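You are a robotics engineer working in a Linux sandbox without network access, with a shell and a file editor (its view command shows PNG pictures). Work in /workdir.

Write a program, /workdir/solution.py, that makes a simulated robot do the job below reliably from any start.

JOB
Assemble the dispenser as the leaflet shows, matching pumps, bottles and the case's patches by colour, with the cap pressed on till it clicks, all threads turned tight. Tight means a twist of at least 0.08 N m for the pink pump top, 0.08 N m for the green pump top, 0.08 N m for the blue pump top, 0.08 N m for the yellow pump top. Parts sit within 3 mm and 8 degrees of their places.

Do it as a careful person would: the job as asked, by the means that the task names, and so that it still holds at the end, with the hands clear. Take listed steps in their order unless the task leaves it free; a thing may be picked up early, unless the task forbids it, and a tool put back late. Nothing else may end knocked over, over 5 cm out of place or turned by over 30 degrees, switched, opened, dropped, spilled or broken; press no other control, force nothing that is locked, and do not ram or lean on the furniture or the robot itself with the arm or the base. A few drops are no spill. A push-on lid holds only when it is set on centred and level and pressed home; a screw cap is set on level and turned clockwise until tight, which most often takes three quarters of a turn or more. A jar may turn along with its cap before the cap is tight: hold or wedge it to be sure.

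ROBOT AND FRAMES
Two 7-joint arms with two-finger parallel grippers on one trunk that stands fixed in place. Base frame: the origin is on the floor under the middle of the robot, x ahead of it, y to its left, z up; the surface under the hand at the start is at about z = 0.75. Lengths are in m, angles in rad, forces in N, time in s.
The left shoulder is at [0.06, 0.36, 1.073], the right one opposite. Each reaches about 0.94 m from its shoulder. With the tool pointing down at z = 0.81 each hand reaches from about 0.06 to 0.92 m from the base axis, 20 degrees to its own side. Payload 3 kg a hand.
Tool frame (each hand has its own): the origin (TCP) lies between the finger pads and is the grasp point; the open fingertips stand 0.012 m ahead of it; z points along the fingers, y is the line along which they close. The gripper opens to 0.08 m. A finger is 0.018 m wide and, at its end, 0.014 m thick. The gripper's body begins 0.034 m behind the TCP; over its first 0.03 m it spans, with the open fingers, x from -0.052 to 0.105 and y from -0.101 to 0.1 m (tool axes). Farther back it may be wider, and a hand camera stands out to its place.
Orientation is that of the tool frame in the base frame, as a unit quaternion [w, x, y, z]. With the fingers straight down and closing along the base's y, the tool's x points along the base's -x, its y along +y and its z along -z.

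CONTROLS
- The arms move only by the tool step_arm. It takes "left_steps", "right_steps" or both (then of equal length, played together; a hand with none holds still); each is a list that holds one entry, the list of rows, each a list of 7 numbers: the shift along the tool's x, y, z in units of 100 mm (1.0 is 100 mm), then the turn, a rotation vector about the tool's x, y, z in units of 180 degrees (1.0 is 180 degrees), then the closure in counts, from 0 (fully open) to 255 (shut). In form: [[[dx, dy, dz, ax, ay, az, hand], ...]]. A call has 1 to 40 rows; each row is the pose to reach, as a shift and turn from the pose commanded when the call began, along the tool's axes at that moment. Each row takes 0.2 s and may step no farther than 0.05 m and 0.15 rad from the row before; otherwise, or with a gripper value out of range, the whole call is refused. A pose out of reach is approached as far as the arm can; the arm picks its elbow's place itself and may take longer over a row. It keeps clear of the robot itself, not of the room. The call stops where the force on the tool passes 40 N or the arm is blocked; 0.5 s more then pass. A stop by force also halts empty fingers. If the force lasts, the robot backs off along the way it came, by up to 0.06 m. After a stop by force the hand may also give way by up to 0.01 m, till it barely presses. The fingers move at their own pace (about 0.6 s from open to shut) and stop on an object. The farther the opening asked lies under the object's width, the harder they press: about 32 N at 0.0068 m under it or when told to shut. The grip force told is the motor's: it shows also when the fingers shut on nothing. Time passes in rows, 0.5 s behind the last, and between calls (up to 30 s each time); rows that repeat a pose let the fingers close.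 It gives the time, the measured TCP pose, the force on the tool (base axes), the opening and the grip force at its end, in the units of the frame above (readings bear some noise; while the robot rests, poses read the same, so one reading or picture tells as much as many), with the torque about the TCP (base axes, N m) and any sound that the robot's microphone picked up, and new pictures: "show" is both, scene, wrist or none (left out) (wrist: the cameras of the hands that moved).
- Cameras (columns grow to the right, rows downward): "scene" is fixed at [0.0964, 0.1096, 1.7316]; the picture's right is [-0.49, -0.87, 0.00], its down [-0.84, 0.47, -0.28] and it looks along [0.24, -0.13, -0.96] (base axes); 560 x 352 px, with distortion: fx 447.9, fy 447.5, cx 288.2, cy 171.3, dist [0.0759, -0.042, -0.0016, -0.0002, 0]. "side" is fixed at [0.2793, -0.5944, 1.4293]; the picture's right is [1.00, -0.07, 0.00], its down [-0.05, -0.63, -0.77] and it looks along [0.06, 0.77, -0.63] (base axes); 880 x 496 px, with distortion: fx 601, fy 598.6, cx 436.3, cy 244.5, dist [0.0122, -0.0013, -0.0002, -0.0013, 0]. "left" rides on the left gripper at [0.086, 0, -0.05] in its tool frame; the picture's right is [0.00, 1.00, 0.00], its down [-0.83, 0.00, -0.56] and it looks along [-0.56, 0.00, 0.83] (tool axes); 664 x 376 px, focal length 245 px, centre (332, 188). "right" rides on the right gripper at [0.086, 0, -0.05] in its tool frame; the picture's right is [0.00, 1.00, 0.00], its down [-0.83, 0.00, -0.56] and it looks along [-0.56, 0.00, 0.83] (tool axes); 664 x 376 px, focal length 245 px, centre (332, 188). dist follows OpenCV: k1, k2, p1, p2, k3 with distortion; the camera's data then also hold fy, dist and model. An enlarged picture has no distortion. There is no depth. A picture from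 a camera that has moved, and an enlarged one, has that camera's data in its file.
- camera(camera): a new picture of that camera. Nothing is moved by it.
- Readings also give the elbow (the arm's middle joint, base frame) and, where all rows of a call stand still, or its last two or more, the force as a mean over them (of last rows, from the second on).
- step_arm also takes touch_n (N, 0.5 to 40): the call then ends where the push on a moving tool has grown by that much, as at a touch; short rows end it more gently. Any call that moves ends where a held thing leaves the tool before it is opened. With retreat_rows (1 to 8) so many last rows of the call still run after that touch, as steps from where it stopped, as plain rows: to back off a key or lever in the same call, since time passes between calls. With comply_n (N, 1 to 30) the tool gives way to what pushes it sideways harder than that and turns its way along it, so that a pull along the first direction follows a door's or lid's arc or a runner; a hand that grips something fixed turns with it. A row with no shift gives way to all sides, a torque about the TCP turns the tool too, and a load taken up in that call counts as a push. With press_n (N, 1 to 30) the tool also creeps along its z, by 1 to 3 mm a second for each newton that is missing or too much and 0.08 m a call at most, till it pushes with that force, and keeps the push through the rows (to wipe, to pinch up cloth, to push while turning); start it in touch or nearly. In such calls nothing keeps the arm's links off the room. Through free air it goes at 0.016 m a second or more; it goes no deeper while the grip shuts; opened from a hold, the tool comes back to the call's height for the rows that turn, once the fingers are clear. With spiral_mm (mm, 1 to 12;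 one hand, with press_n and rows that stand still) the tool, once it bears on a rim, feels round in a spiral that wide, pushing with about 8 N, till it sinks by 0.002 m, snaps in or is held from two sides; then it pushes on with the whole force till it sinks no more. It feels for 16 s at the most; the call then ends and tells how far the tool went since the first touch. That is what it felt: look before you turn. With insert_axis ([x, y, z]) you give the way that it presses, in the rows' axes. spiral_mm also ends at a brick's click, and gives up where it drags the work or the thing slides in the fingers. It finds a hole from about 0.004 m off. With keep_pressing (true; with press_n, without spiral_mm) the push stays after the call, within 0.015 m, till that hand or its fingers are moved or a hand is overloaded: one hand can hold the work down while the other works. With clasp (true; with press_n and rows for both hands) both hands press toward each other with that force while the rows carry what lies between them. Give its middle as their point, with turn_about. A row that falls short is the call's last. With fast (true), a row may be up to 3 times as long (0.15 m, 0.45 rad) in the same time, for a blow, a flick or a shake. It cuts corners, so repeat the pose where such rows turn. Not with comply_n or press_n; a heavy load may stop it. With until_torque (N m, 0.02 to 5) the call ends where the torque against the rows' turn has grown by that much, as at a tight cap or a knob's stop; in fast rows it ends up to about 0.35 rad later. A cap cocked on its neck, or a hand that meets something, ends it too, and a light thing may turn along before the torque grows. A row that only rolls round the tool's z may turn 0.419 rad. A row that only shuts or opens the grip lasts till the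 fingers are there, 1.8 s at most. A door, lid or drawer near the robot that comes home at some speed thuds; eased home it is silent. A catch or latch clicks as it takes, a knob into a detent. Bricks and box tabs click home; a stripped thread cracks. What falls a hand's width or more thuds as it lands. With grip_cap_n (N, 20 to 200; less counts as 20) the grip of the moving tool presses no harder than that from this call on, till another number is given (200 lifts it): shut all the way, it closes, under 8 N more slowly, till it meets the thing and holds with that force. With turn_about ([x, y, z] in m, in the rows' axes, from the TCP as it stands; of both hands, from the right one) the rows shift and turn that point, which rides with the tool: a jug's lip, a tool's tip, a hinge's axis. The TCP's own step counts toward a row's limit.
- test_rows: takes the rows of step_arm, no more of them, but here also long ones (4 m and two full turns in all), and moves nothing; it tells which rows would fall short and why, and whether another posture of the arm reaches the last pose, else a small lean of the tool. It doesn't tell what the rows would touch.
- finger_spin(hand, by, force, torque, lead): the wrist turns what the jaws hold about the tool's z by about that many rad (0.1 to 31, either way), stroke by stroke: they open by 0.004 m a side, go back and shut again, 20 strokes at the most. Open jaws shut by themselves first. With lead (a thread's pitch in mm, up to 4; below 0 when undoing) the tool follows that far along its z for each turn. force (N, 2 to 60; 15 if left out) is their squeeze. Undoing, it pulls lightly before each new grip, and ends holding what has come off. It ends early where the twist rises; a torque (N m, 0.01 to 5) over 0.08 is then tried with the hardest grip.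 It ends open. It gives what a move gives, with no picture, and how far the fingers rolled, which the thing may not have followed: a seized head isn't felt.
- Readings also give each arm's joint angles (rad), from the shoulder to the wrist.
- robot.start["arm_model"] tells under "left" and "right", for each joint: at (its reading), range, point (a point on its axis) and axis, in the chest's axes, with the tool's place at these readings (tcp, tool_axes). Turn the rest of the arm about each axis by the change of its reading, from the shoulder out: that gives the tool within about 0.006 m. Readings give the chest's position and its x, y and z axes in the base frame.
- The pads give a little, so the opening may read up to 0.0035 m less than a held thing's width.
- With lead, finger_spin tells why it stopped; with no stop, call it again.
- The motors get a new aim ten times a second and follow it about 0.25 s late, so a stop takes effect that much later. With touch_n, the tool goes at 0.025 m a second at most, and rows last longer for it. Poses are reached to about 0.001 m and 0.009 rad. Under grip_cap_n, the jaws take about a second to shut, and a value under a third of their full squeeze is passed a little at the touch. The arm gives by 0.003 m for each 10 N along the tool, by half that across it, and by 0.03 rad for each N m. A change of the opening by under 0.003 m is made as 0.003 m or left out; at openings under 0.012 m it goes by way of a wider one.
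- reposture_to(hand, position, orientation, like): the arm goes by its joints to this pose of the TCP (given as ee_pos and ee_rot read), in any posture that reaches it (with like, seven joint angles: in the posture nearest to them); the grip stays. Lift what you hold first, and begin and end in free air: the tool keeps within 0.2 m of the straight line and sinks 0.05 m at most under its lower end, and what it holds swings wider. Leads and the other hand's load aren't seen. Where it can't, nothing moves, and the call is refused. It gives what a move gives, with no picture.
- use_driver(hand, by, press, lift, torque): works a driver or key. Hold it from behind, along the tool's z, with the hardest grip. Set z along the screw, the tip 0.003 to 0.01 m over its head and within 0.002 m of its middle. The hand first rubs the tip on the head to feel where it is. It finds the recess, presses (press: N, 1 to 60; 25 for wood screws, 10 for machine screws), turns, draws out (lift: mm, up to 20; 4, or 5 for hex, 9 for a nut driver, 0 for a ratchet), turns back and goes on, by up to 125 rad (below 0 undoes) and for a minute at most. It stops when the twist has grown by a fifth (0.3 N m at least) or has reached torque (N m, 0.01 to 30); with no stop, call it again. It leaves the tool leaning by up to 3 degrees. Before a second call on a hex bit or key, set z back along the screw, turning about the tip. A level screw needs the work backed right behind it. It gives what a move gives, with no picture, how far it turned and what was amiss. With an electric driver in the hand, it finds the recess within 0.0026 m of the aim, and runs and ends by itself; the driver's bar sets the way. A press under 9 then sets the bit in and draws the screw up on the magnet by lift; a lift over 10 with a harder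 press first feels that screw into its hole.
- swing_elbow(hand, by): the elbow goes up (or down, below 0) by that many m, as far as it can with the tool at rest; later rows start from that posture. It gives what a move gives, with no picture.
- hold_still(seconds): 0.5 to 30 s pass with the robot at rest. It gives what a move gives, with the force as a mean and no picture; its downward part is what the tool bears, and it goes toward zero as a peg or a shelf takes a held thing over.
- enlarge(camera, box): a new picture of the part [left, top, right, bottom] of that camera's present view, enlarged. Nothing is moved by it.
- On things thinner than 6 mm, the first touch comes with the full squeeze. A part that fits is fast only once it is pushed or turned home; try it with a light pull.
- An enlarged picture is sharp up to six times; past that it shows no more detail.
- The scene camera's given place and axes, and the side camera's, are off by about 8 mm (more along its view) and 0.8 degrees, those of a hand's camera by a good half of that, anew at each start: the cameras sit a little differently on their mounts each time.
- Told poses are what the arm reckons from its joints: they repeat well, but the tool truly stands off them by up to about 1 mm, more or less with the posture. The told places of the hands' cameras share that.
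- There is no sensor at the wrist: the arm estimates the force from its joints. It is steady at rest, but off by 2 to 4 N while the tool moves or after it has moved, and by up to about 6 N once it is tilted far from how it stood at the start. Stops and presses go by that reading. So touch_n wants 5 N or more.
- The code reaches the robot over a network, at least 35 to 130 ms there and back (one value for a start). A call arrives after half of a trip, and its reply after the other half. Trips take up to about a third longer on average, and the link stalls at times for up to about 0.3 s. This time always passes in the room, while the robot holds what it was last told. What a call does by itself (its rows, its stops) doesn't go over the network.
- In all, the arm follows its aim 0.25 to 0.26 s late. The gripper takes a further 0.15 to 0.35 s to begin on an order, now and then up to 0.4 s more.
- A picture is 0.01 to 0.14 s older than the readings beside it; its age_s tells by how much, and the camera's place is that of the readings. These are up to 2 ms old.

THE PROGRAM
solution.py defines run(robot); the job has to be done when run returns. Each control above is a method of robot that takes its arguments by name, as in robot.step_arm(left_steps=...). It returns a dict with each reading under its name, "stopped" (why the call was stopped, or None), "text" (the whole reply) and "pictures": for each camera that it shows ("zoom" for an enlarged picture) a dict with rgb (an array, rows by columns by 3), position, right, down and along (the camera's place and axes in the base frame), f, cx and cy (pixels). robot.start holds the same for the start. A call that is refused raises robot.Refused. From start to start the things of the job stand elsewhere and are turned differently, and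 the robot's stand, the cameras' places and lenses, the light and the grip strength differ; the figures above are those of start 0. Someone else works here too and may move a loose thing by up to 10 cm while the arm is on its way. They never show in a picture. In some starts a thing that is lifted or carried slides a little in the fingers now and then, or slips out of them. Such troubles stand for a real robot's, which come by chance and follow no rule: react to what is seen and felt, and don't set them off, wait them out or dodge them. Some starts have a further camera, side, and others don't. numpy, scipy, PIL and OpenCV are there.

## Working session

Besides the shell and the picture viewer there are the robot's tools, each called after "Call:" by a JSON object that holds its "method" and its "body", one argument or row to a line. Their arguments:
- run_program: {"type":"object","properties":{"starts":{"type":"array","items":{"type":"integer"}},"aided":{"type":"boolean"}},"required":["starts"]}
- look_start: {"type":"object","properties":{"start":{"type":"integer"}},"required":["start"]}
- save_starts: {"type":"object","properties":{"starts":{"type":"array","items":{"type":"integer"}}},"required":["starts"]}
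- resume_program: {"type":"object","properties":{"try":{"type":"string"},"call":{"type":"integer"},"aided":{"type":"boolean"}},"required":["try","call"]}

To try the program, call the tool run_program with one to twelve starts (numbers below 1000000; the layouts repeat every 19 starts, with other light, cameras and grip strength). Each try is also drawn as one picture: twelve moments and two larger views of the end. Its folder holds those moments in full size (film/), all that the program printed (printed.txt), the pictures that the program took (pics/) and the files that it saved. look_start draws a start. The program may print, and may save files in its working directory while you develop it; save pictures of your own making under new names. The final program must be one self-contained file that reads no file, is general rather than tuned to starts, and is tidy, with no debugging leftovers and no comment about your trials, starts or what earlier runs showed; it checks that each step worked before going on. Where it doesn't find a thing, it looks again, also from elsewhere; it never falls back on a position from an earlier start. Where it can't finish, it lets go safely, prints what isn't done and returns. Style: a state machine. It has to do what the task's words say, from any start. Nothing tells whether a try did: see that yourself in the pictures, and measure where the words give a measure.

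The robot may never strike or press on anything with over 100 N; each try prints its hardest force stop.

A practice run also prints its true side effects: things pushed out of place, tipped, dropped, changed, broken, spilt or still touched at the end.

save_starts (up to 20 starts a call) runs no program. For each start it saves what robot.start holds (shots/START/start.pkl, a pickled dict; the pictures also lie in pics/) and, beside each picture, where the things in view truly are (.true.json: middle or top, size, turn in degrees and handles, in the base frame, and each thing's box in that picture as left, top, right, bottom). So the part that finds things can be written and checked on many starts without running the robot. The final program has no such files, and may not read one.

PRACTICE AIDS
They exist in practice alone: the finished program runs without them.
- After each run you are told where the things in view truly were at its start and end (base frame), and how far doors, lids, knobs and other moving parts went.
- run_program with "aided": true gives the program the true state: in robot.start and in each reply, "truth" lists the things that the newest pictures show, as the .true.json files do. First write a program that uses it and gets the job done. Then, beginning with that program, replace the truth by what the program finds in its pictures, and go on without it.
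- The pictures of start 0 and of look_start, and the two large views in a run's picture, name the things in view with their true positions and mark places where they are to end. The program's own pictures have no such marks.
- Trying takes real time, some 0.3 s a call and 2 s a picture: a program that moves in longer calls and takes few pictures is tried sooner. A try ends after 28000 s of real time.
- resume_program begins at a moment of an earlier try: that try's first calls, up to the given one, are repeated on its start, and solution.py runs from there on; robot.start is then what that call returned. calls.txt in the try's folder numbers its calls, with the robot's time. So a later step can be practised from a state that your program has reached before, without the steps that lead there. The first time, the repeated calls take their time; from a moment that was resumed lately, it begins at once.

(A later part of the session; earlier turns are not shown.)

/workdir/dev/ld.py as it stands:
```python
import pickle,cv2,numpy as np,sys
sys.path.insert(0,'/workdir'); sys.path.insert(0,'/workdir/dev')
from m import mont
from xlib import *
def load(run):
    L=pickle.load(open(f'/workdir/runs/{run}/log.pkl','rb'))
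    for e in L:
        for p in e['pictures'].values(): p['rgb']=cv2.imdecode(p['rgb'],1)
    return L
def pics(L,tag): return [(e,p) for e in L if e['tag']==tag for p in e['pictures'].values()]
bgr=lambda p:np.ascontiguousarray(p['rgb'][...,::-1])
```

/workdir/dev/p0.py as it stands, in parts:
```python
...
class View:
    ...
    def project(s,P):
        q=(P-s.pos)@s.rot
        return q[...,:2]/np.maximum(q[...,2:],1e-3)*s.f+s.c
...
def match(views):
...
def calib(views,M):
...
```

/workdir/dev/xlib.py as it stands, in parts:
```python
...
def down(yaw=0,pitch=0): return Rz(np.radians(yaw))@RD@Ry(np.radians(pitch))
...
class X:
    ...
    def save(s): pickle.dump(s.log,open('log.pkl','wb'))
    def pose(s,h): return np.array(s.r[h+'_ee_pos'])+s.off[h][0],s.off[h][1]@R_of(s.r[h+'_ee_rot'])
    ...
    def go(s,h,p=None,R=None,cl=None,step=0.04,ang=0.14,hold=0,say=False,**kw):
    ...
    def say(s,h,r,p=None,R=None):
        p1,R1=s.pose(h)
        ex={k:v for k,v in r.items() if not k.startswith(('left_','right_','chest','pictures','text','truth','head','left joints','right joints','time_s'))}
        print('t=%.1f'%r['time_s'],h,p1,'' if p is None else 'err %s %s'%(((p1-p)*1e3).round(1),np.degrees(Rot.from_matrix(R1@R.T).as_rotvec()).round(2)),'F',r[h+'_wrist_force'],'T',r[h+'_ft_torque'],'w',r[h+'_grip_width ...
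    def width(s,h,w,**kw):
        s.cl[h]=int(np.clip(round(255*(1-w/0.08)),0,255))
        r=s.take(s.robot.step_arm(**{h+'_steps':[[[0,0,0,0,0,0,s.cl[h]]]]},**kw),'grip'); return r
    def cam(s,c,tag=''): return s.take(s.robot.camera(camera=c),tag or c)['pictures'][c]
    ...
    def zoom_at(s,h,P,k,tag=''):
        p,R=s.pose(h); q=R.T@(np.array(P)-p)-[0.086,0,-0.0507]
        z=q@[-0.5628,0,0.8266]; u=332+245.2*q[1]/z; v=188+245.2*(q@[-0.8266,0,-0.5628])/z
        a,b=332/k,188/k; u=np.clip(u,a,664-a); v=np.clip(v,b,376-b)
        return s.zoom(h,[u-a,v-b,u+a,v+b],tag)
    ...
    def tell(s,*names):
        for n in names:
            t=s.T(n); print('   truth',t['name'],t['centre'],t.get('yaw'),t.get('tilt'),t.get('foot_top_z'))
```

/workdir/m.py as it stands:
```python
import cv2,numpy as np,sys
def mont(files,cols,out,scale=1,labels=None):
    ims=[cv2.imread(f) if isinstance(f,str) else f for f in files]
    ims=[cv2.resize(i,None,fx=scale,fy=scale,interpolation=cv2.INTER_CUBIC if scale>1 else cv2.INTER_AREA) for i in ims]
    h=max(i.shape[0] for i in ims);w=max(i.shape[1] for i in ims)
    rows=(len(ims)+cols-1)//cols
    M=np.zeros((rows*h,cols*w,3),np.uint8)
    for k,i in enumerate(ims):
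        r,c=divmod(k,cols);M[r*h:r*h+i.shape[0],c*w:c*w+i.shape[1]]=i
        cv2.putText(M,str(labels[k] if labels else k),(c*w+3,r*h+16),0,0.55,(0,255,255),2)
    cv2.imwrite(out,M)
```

View /workdir/v1.png

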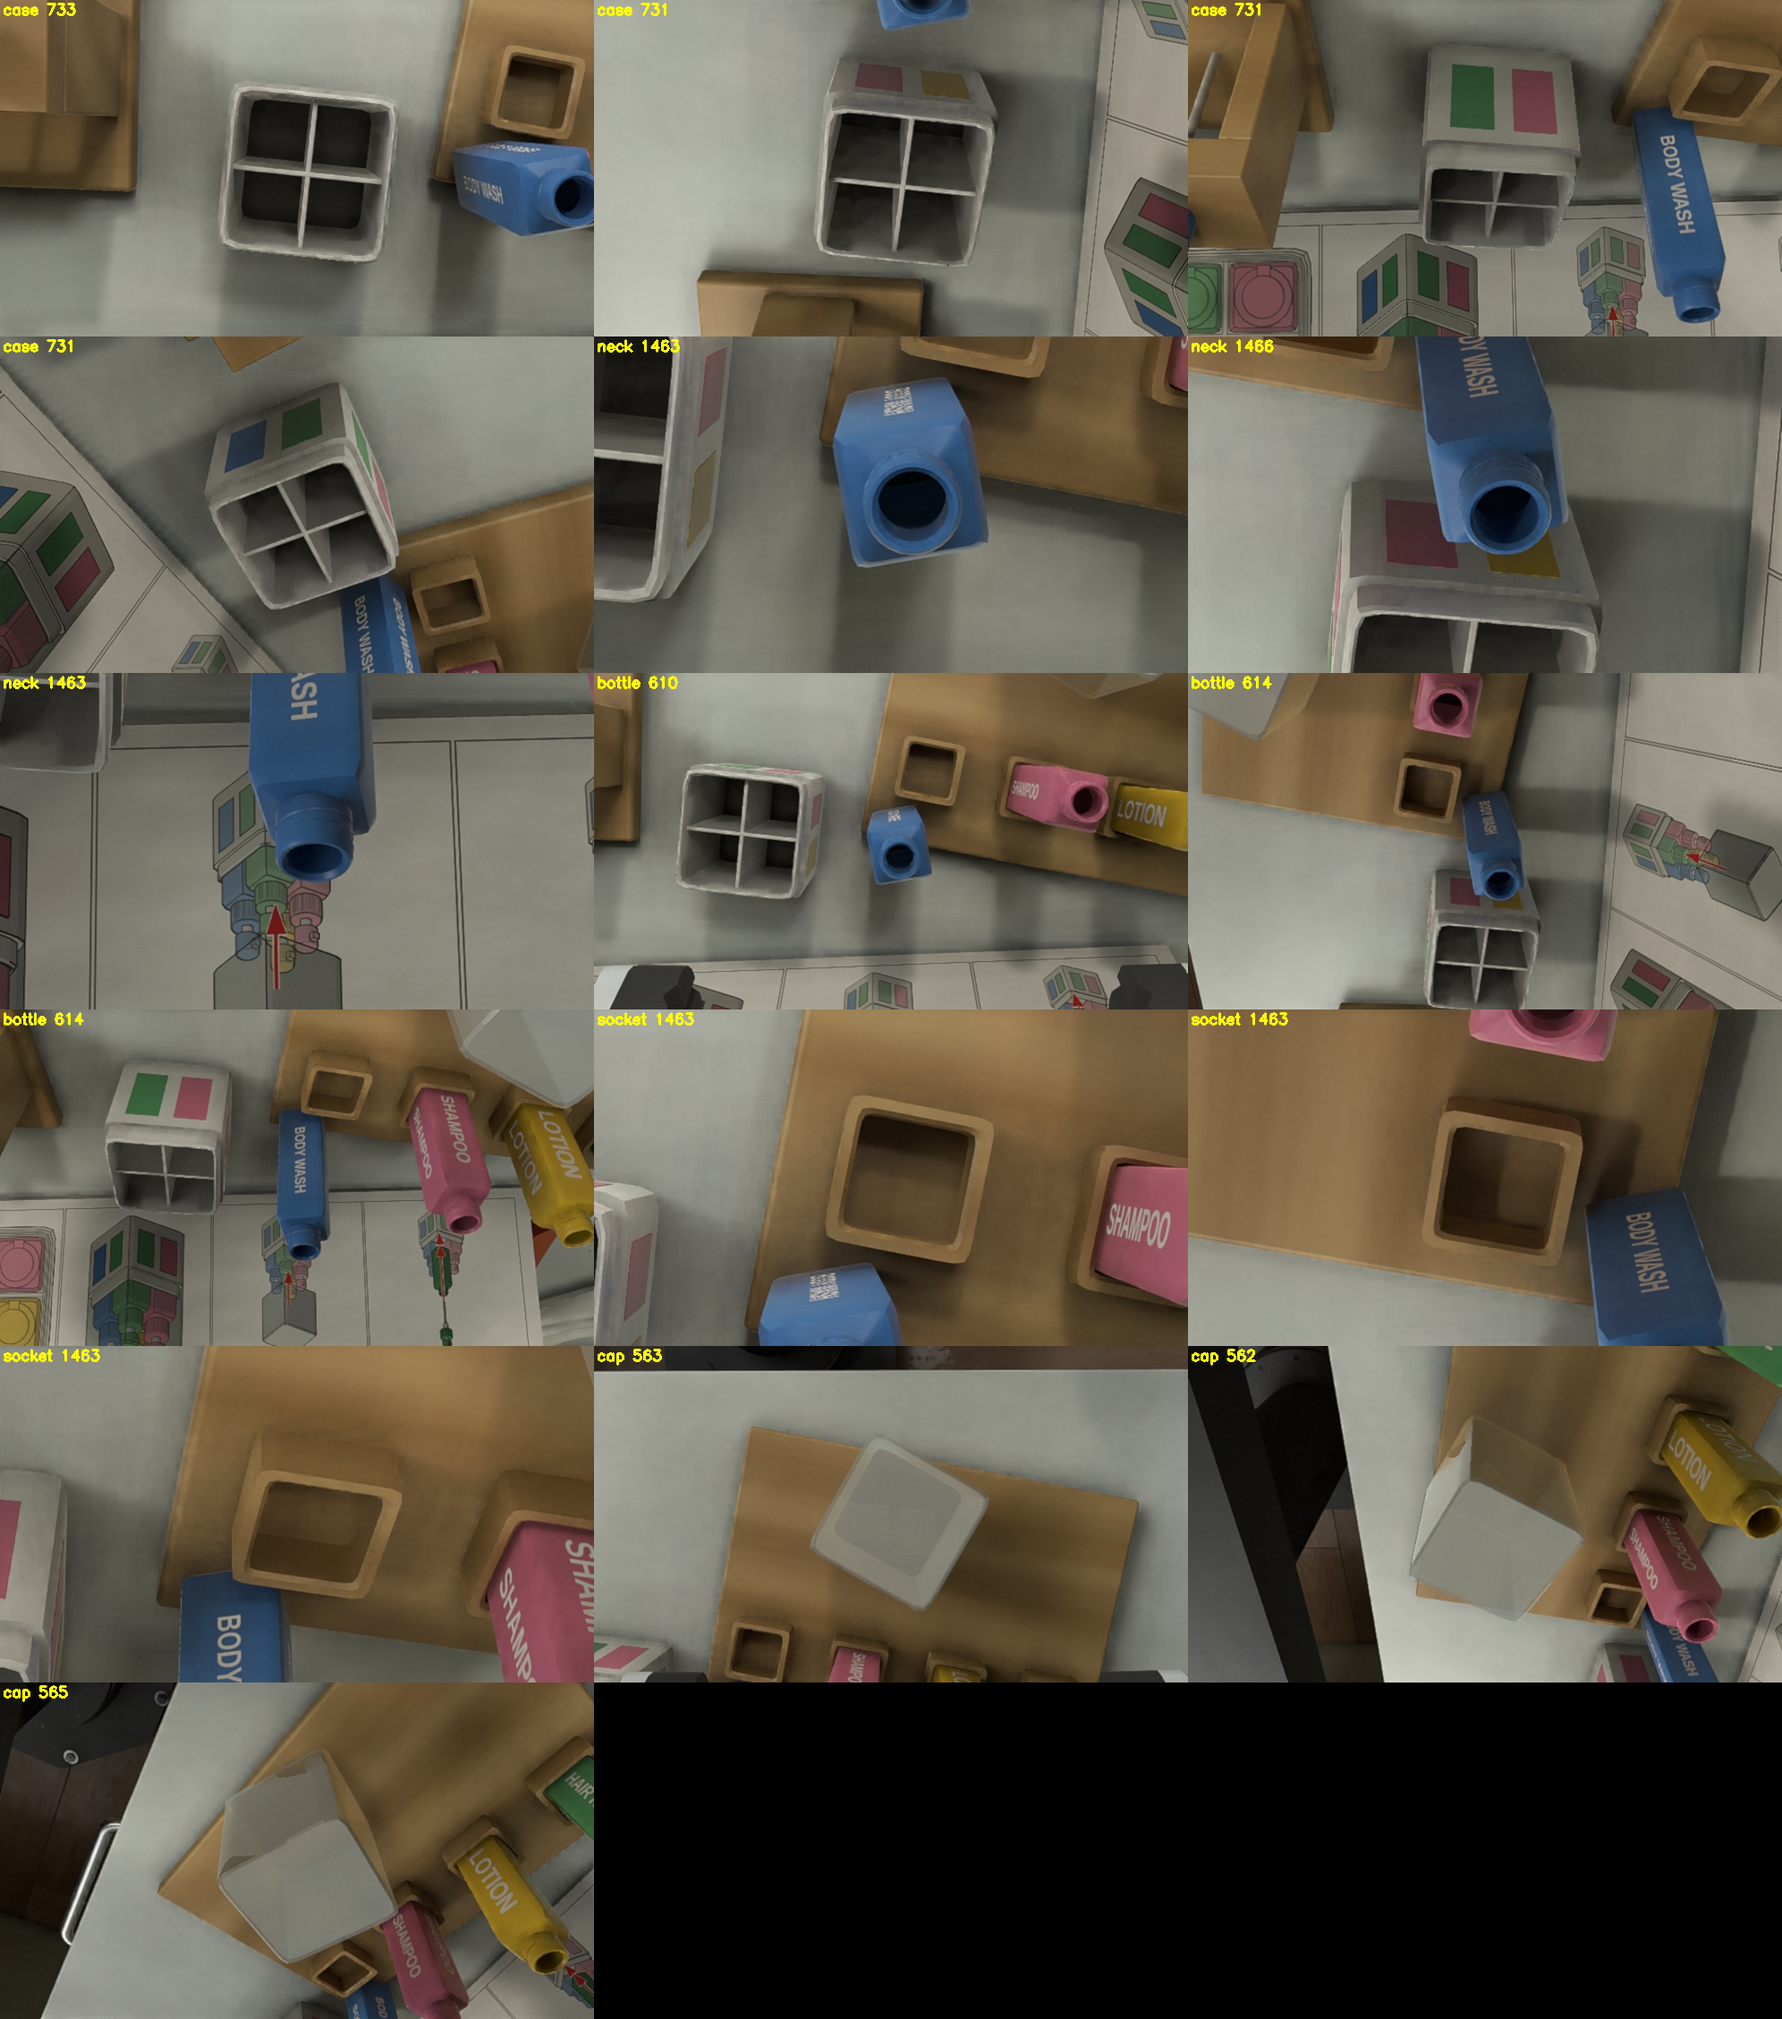

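View /workdir/v2.png

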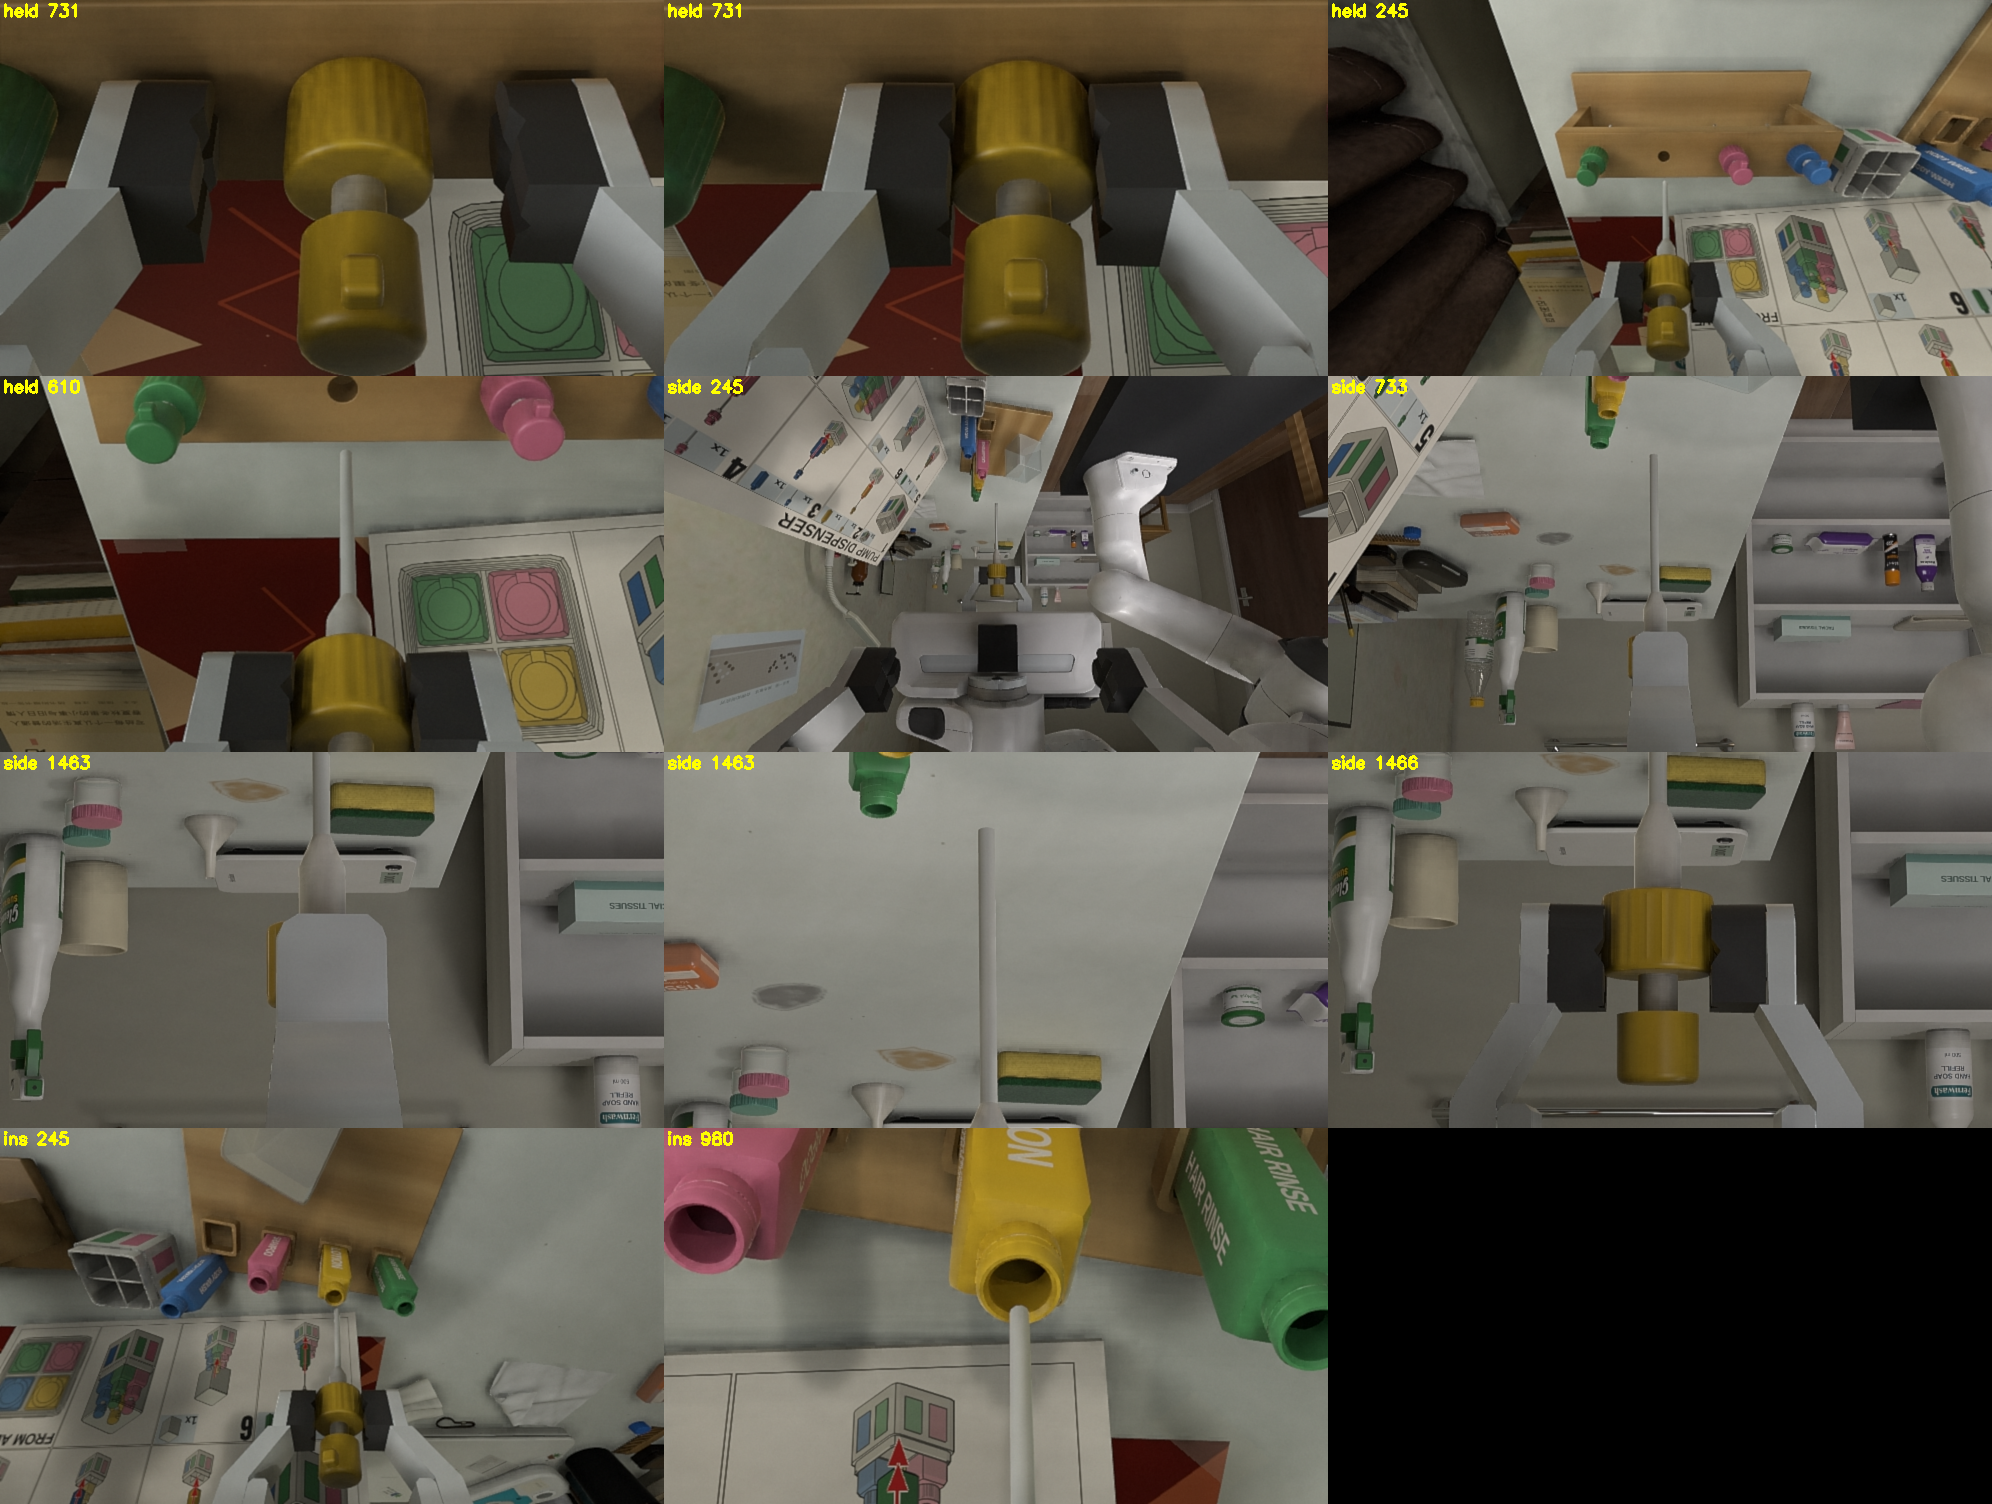

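```bash
cd /workdir; cat > dev/geo.py <<'E'
from ld import *
from p0 import *
def ortho(v,O,ex,ey,half,res=0.0002,grid=0.005):
    n=int(half/res); a=np.arange(-n,n+1)*res
    P=np.array(O)+a[None,:,None]*np.array(ex)+a[:,None,None]*np.array(ey)
    uv=v.project(P).astype(np.float32)
    im=cv2.remap(np.ascontiguousarray(v.rgb[...,::-1]),uv[...,0],uv[...,1],cv2.INTER_CUBIC)
    im=np.clip(im*1.4,0,255).astype(np.uint8)
    k=int(round(grid/res))
    for i in range(n%k,2*n+1,k):
        for j in range(n%k,2*n+1,k):
            im[i,j]=(0,0,255)
            if (i-n)%(2*k)==0 and (j-n)%(2*k)==0: im[max(i-2,0):i+3,j]=(0,0,255); im[i,max(j-2,0):j+3]=(0,0,255)
    cv2.circle(im,(n,n),4,(0,255,255))
    return im
E
cat > t1.py <<'E'
import sys; sys.path.insert(0,'dev')
from geo import *
L=load('005_start0')
V=[View(p,np.zeros(6)) for t in ('cal','case','bottle','cap','socket') for e,p in pics(L,t)]
M=match(V); x,r=calib(V,M); print(x,(abs(r)<1).sum(),np.median(abs(r)))
np.save('m0.npy',x)
a=np.radians(-96); ex=[np.cos(a),np.sin(a),0]; ey=[np.sin(a),-np.cos(a),0]
C=[View(p,x) for e,p in pics(L,'case')]
ims=[ortho(v,[0.423,0.054,z],ex,ey,0.036,0.00015,0.0045) for z in (0.81,) for v in C]
mont(ims,4,'v1.png')
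E
python t1.py
```

```text
[-0.0027  0.001  -0.0043  0.0023 -0.0012  0.003 ] 1632 55.56511822607449
```

View /workdir/v1.png

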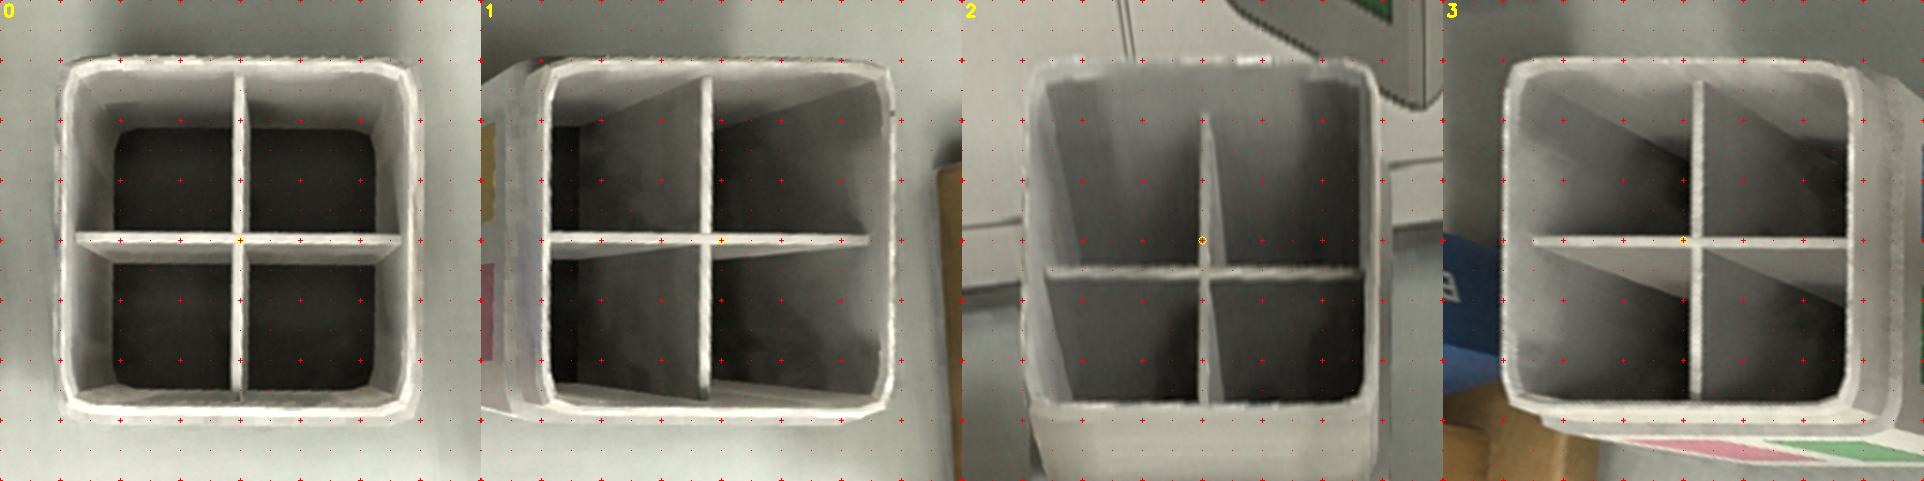

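```bash
cd /workdir; cat > t1.py <<'E'
import sys; sys.path.insert(0,'dev')
from geo import *
L=load('005_start0'); x=np.load('m0.npy')
def ax(deg):
    a=np.radians(deg); return np.array([np.cos(a),np.sin(a),0]),np.array([np.sin(a),-np.cos(a),0])
Z=np.array([0,0,1.])
ex,ey=ax(-96)
C=[View(p,x) for e,p in pics(L,'case')]; O=np.array([0.423,0.054,0.78])
ims=[ortho(C[2],O+ey*0.0288,ex,-Z,0.036,0.00015,0.005),ortho(C[1],O-ex*0.0288,ey,-Z,0.036,0.00015,0.005)]
ex,ey=ax(-101)
S=[View(p,x) for e,p in pics(L,'socket')]
O=np.array([0.406,0.194,0.776])+ex*0.054
ims+=[ortho(v,O,ex,ey,0.024,0.0001,0.005) for v in S]
ex,ey=ax(100)
N=[View(p,x) for e,p in pics(L,'neck')]
O=np.array([0.427,0.125,0.851])
ims+=[ortho(v,O,ex,ey,0.024,0.0001,0.005) for v in N]
B=[View(p,x) for e,p in pics(L,'bottle')]
O=np.array([0.427,0.125,0.806])
ims+=[ortho(B[2],O-ey*0.0113,ex,-Z,0.048,0.0002,0.005),ortho(N[2],O+Z*0.03-ey*0.0113,ex,-Z,0.024,0.0001,0.005)]
ex,ey=ax(-120)
K=[View(p,x) for e,p in pics(L,'cap')]
ims+=[ortho(v,[0.32,0.217,0.831],ex,ey,0.036,0.00015,0.005) for v in K[:2]]
mont(ims,4,'v1.png')
E
python t1.py
```

```text
(no output)
```

View /workdir/v1.png

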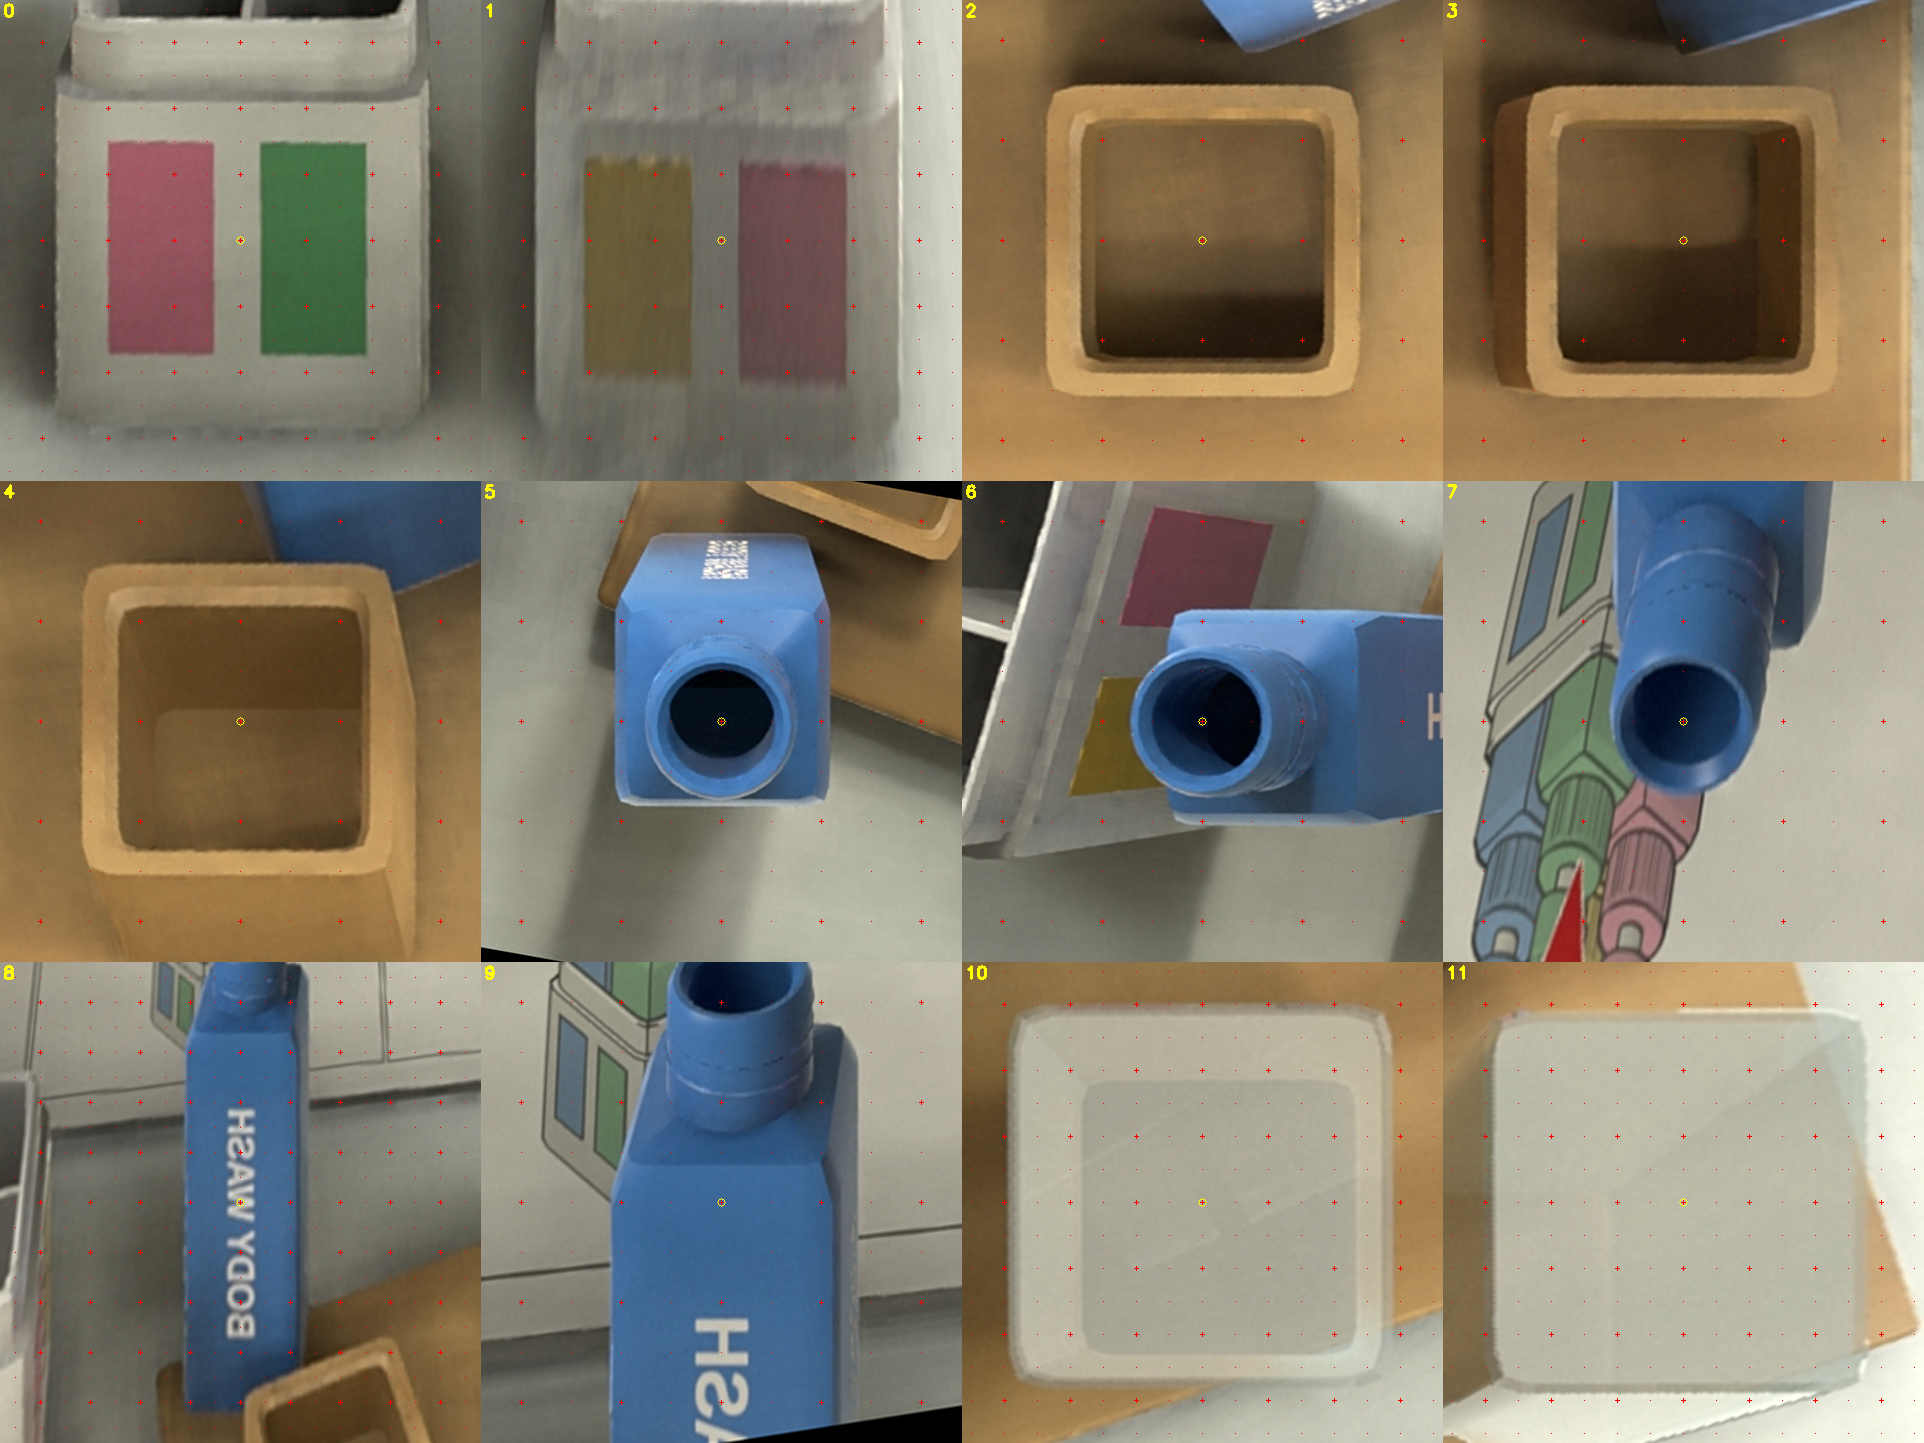

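```bash
cd /workdir
cat > dev/e7.py <<'E'
def run(robot):
    x=X(robot); h='left'
    x.go('right',[0.35,-0.45,1.05],down(0))
    x.go(h,[0.36,0.15,1.05],down(0)); x.cam(h)
    pb=np.array([0.406,0.194,0]); Z=np.array([0,0,1.])
    x.go(h,pb+Z*0.9,down(-11),cl=130); x.go(h,pb+Z*0.85,down(-11),step=0.02,hold=1); x.cam(h); x.go(h,pb+Z*0.85,down(-11),say=True)
    x.say(h,x.width(h,0)); x.go(h,pb+Z*0.92,down(-11),step=0.02,say=True)
    a=np.radians(-6); ex=np.array([np.cos(a),np.sin(a),0]); ey=np.array([-np.sin(a),np.cos(a),0])
    C=np.array([0.423,0.054,0])+0.0128*(ex+ey); top=0.81+0.088
    x.go(h,C+Z*0.92,down(-6)); x.go(h,C+Z*(top+0.003),down(-6),hold=1); x.cam(h); x.go(h,C+Z*(top+0.003),down(-6),say=True)
    for dx,dy in [(0,0),(0,-1),(0,1),(-1,0),(1,0),(0,-1.6),(0,1.6),(-1.6,0),(1.6,0),(0,-2.3),(-2.3,0),(0,2.3),(2.3,0)]:
        P=C+(dx*ex+dy*ey)/1000
        x.go(h,P+Z*(top+0.003),down(-6),hold=1); x.zoom_at(h,C+Z*0.815,4,'above'); x.go(h,P+Z*(top+0.003),down(-6))
        r=x.go(h,P+Z*(top-0.016),down(-6),step=0.003,touch_n=6)
        print('OFF',dx,dy,'depth %.1f'%((top-x.pose(h)[0][2])*1e3),((x.pose(h)[0]-C)*1e3).round(1)[:2],r['left_wrist_force'],r['stopped']); x.zoom_at(h,C+Z*0.815,4,'in'); x.tell('case','pink travel')
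        x.go(h,P+Z*(top+0.003),down(-6),step=0.01)
    x.save()
E
sh dev/mk.sh e7.py; cat dev/mk.sh
```

```text
#!/bin/sh
cd /workdir/dev; cat xlib.py $1 > ../solution.py
```

Call:
{"method": "run_program", "body": {
  "starts": [0],
  "aided": true
}}

```text
start 0: the program ran to its end; ended at 83 s after 91 calls; force stops 0; side effects: dp pink is still touched; picture: runs/010_start0/film.png
truly, at the start (base frame, m): dispenser case middle [0.423, 0.054, 0.78], turned -96.0 degrees; pink travel bottle middle [0.406, 0.194, 0.806], turned -101.0 degrees; green travel bottle middle [0.426, 0.3, 0.806], turned -101.0 degrees; blue travel bottle middle [0.427, 0.125, 0.806], turned 100.0 degrees; yellow travel bottle middle [0.416, 0.247, 0.806], turned -101.0 degrees; pink pump top middle [0.379, -0.102, 0.819], turned -93.0 degrees; green pump top middle [0.374, -0.21, 0.819], turned -93.0 degrees; blue pump top middle [0.381, -0.048, 0.819], turned -93.0 degrees; yellow pump top middle [0.376, -0.156, 0.819], turned -93.0 degrees; dispenser cap middle [0.32, 0.217, 0.796], turned -120.0 degrees; hand soap pump middle [0.776, -0.136, 0.937], slid to -0.0 (shut 0.0, open 0.013); dispenser leaflet middle [0.596, 0.068, 0.883], turned -88.0 degrees; hand soap bottle collar middle [0.784, -0.143, 0.836], turned -132.0 degrees; pump rack middle [0.378, -0.129, 0.794], turned -93.0 degrees; crumpled tissue middle [0.672, 0.369, 0.757], its own corners [[0.605, 0.382, 0.76], [0.658, 0.305, 0.758], [0.738, 0.349, 0.756], [0.703, 0.436, 0.755]], 74% lying open; pointed cap middle [0.777, -0.015, 0.841], turned -90.0 degrees
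truly, at the end (base frame, m): dispenser case middle [0.42, 0.023, 0.78], turned -105.0 degrees; pink travel bottle middle [0.437, 0.065, 0.855], turned -96.0 degrees; green travel bottle middle [0.426, 0.3, 0.806], turned -101.0 degrees; blue travel bottle middle [0.472, 0.084, 0.762], turned 11.0 degrees; yellow travel bottle middle [0.415, 0.247, 0.806], turned -101.0 degrees; pink pump top middle [0.379, -0.102, 0.819], turned -93.0 degrees; green pump top middle [0.374, -0.21, 0.819], turned -93.0 degrees; blue pump top middle [0.381, -0.048, 0.819], turned -93.0 degrees; yellow pump top middle [0.376, -0.156, 0.819], turned -93.0 degrees; dispenser cap middle [0.32, 0.217, 0.796], turned -120.0 degrees; dispenser leaflet middle [0.596, 0.068, 0.883], turned -88.0 degrees; bottle board middle [0.371, 0.228, 0.763], turned -101.0 degrees; pump rack middle [0.378, -0.129, 0.794], turned -93.0 degrees; right desk drawer middle [0.44, 0.047, 0.649], slid to 0.0 (shut 0.0, open 0.35); pointed cap middle [0.777, -0.015, 0.841], turned -90.0 degrees; saline bottle middle [0.776, -0.015, 0.787], turned -90.0 degrees
truly, parts that move: hand soap pump slides from 0 (shut) to 13 (open) mm: -0 at the start, -0 to -0 on the way, -0 at the end; right desk drawer slides from 0 (shut) to 350 (open) mm: 0 at the start, 0 to 0 on the way, 0 at the end
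th 16.4 [-0.7  0.4] [0.0, 0.2, 0.4] None
   truth dispenser case [0.421, 0.024, 0.78] -105.0 0 [0.75, 0.81]
   truth pink travel bottle [0.435, 0.066, 0.836] -96.0 0 [0.791, 0.881]
OFF 0 -1 depth 16.3 [-0.6 -0.7] [0.2, -0.4, 0.7] None
   truth dispenser case [0.421, 0.024, 0.78] -105.0 0 [0.75, 0.81]
   truth pink travel bottle [0.435, 0.065, 0.836] -96.0 0 [0.791, 0.881]
OFF 0 1 depth 15.9 [0.5 1.7] [0.1, -0.6, 0.4] None
   truth dispenser case [0.421, 0.024, 0.78] -105.0 0 [0.75, 0.81]
   truth pink travel bottle [0.436, 0.066, 0.836] -96.0 0 [0.792, 0.881]
OFF -1 0 depth 16.1 [-1.6  0.2] [1.0, -0.9, 0.4] None
   truth dispenser case [0.421, 0.024, 0.78] -105.0 0 [0.75, 0.81]
   truth pink travel bottle [0.434, 0.065, 0.836] -96.0 0 [0.792, 0.881]
OFF 1 0 depth 15.9 [ 1.1 -0.1] [0.4, 0.0, 1.1] None
   truth dispenser case [0.421, 0.024, 0.78] -105.0 0 [0.75, 0.81]
   truth pink travel bottle [0.436, 0.065, 0.836] -96.0 0 [0.792, 0.881]
OFF 0 -1.6 depth 16.4 [-0.8 -1.6] [0.4, -1.3, 1.8] None
   truth dispenser case [0.42, 0.023, 0.78] -105.0 0 [0.75, 0.81]
   truth pink travel bottle [0.434, 0.064, 0.836] -96.0 0 [0.792, 0.881]
OFF 0 1.6 depth 16.3 [-0.2  1.8] [-0.1, -0.2, 0.1] None
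   truth dispenser case [0.42, 0.023, 0.78] -105.0 0 [0.75, 0.81]
   truth pink travel bottle [0.435, 0.067, 0.836] -96.0 0 [0.792, 0.881]
OFF -1.6 0 depth 16.3 [-2.5 -0. ] [1.0, -0.1, 1.0] None
   truth dispenser case [0.42, 0.023, 0.78] -105.0 0 [0.75, 0.81]
   truth pink travel bottle [0.433, 0.065, 0.836] -96.0 0 [0.791, 0.881]
OFF 1.6 0 depth 16.0 [2. 0.] [0.0, -0.3, 0.7] None
   truth dispenser case [0.42, 0.023, 0.78] -105.0 0 [0.75, 0.81]
   truth pink travel bottle [0.437, 0.066, 0.836] -96.0 1 [0.792, 0.881]
OFF 0 -2.3 depth 15.7 [-0.2 -1.7] [0.7, 0.4, 0.3] None
   truth dispenser case [0.42, 0.023, 0.78] -105.0 0 [0.75, 0.81]
   truth pink travel bottle [0.435, 0.063, 0.837] -96.0 0 [0.792, 0.881]
OFF -2.3 0 depth 15.4 [-1.6  0.1] [0.1, -0.3, 1.5] None
   truth dispenser case [0.42, 0.023, 0.78] -105.0 0 [0.75, 0.81]
   truth pink travel bottle [0.433, 0.065, 0.837] -96.0 0 [0.792, 0.881]
OFF 0 2.3 depth 15.4 [0.1 2.5] [0.6, -0.2, 0.3] None
   truth dispenser case [0.42, 0.023, 0.78] -105.0 0 [0.75, 0.81]
   truth pink travel bottle [0.436, 0.067, 0.837] -96.0 0 [0.792, 0.881]
OFF 2.3 0 depth 15.6 [1.8 0.3] [0.6, -0.7, 0.0] None
   truth dispenser case [0.42, 0.023, 0.78] -105.0 0 [0.75, 0.81]
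   truth pink travel bottle [0.437, 0.066, 0.836] -96.0 0 [0.792, 0.881]
```

```bash
cd /workdir; head -8 runs/010_start0/printed.txt; head -16 runs/010_start0/calls.txt | cut -c1-200; ls runs/010_start0/film
```

```text
t=8.9 left [0.4065 0.1937 0.85  ] err [ 0.5 -0.3 -0. ] [-0.22  0.17 -0.02] F [-0.8, -0.5, -1.3] T [0.12, -0.07, -0.01] w 0.0396 0.0 {'stopped': None}
t=10.1 left [0.407  0.1934 0.8523]  F [-0.8, 0.2, 6.7] T [0.15, -0.07, -0.01] w 0.0145 31.8 {'stopped': None}
t=11.5 left [0.4051 0.1946 0.9175] err [-0.9  0.6 -2.5] [-0.22  0.17 -0.02] F [0.0, -0.7, -1.5] T [0.17, 0.05, 0.04] w 0.0145 31.3 {'stopped': None}
t=15.1 left [0.4371 0.0656 0.9007] err [ 0.1  0.2 -0.3] [-0.2  0.   0. ] F [0.5, 0.9, 1.0] T [-0.09, 0.16, -0.08] w 0.0142 32.2 {'stopped': None}
OFF 0 0 depth 16.4 [-0.7  0.4] [0.0, 0.2, 0.4] None
   truth dispenser case [0.421, 0.024, 0.78] -105.0 0 [0.75, 0.81]
   truth pink travel bottle [0.435, 0.066, 0.836] -96.0 0 [0.791, 0.881]
OFF 0 -1 depth 16.3 [-0.6 -0.7] [0.2, -0.4, 0.7] None
1 2.7 s step_arm
2 4.7 s step_arm
3 4.8 s camera
4 6.5 s step_arm
5 7.9 s step_arm
6 8.0 s camera
7 8.9 s step_arm
8 10.1 s step_arm
9 11.5 s step_arm
10 13.1 s step_arm
11 14.1 s step_arm
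12 14.2 s camera
13 15.1 s step_arm
14 16.1 s step_arm
15 16.2 s enlarge
16 17.1 s step_arm
00_0s.png
01_6s.png
02_17s.png
03_22s.png
04_33s.png
05_38s.png
06_48s.png
07_54s.png
08_64s.png
09_69s.png
10_79s.png
11_83s.png
```

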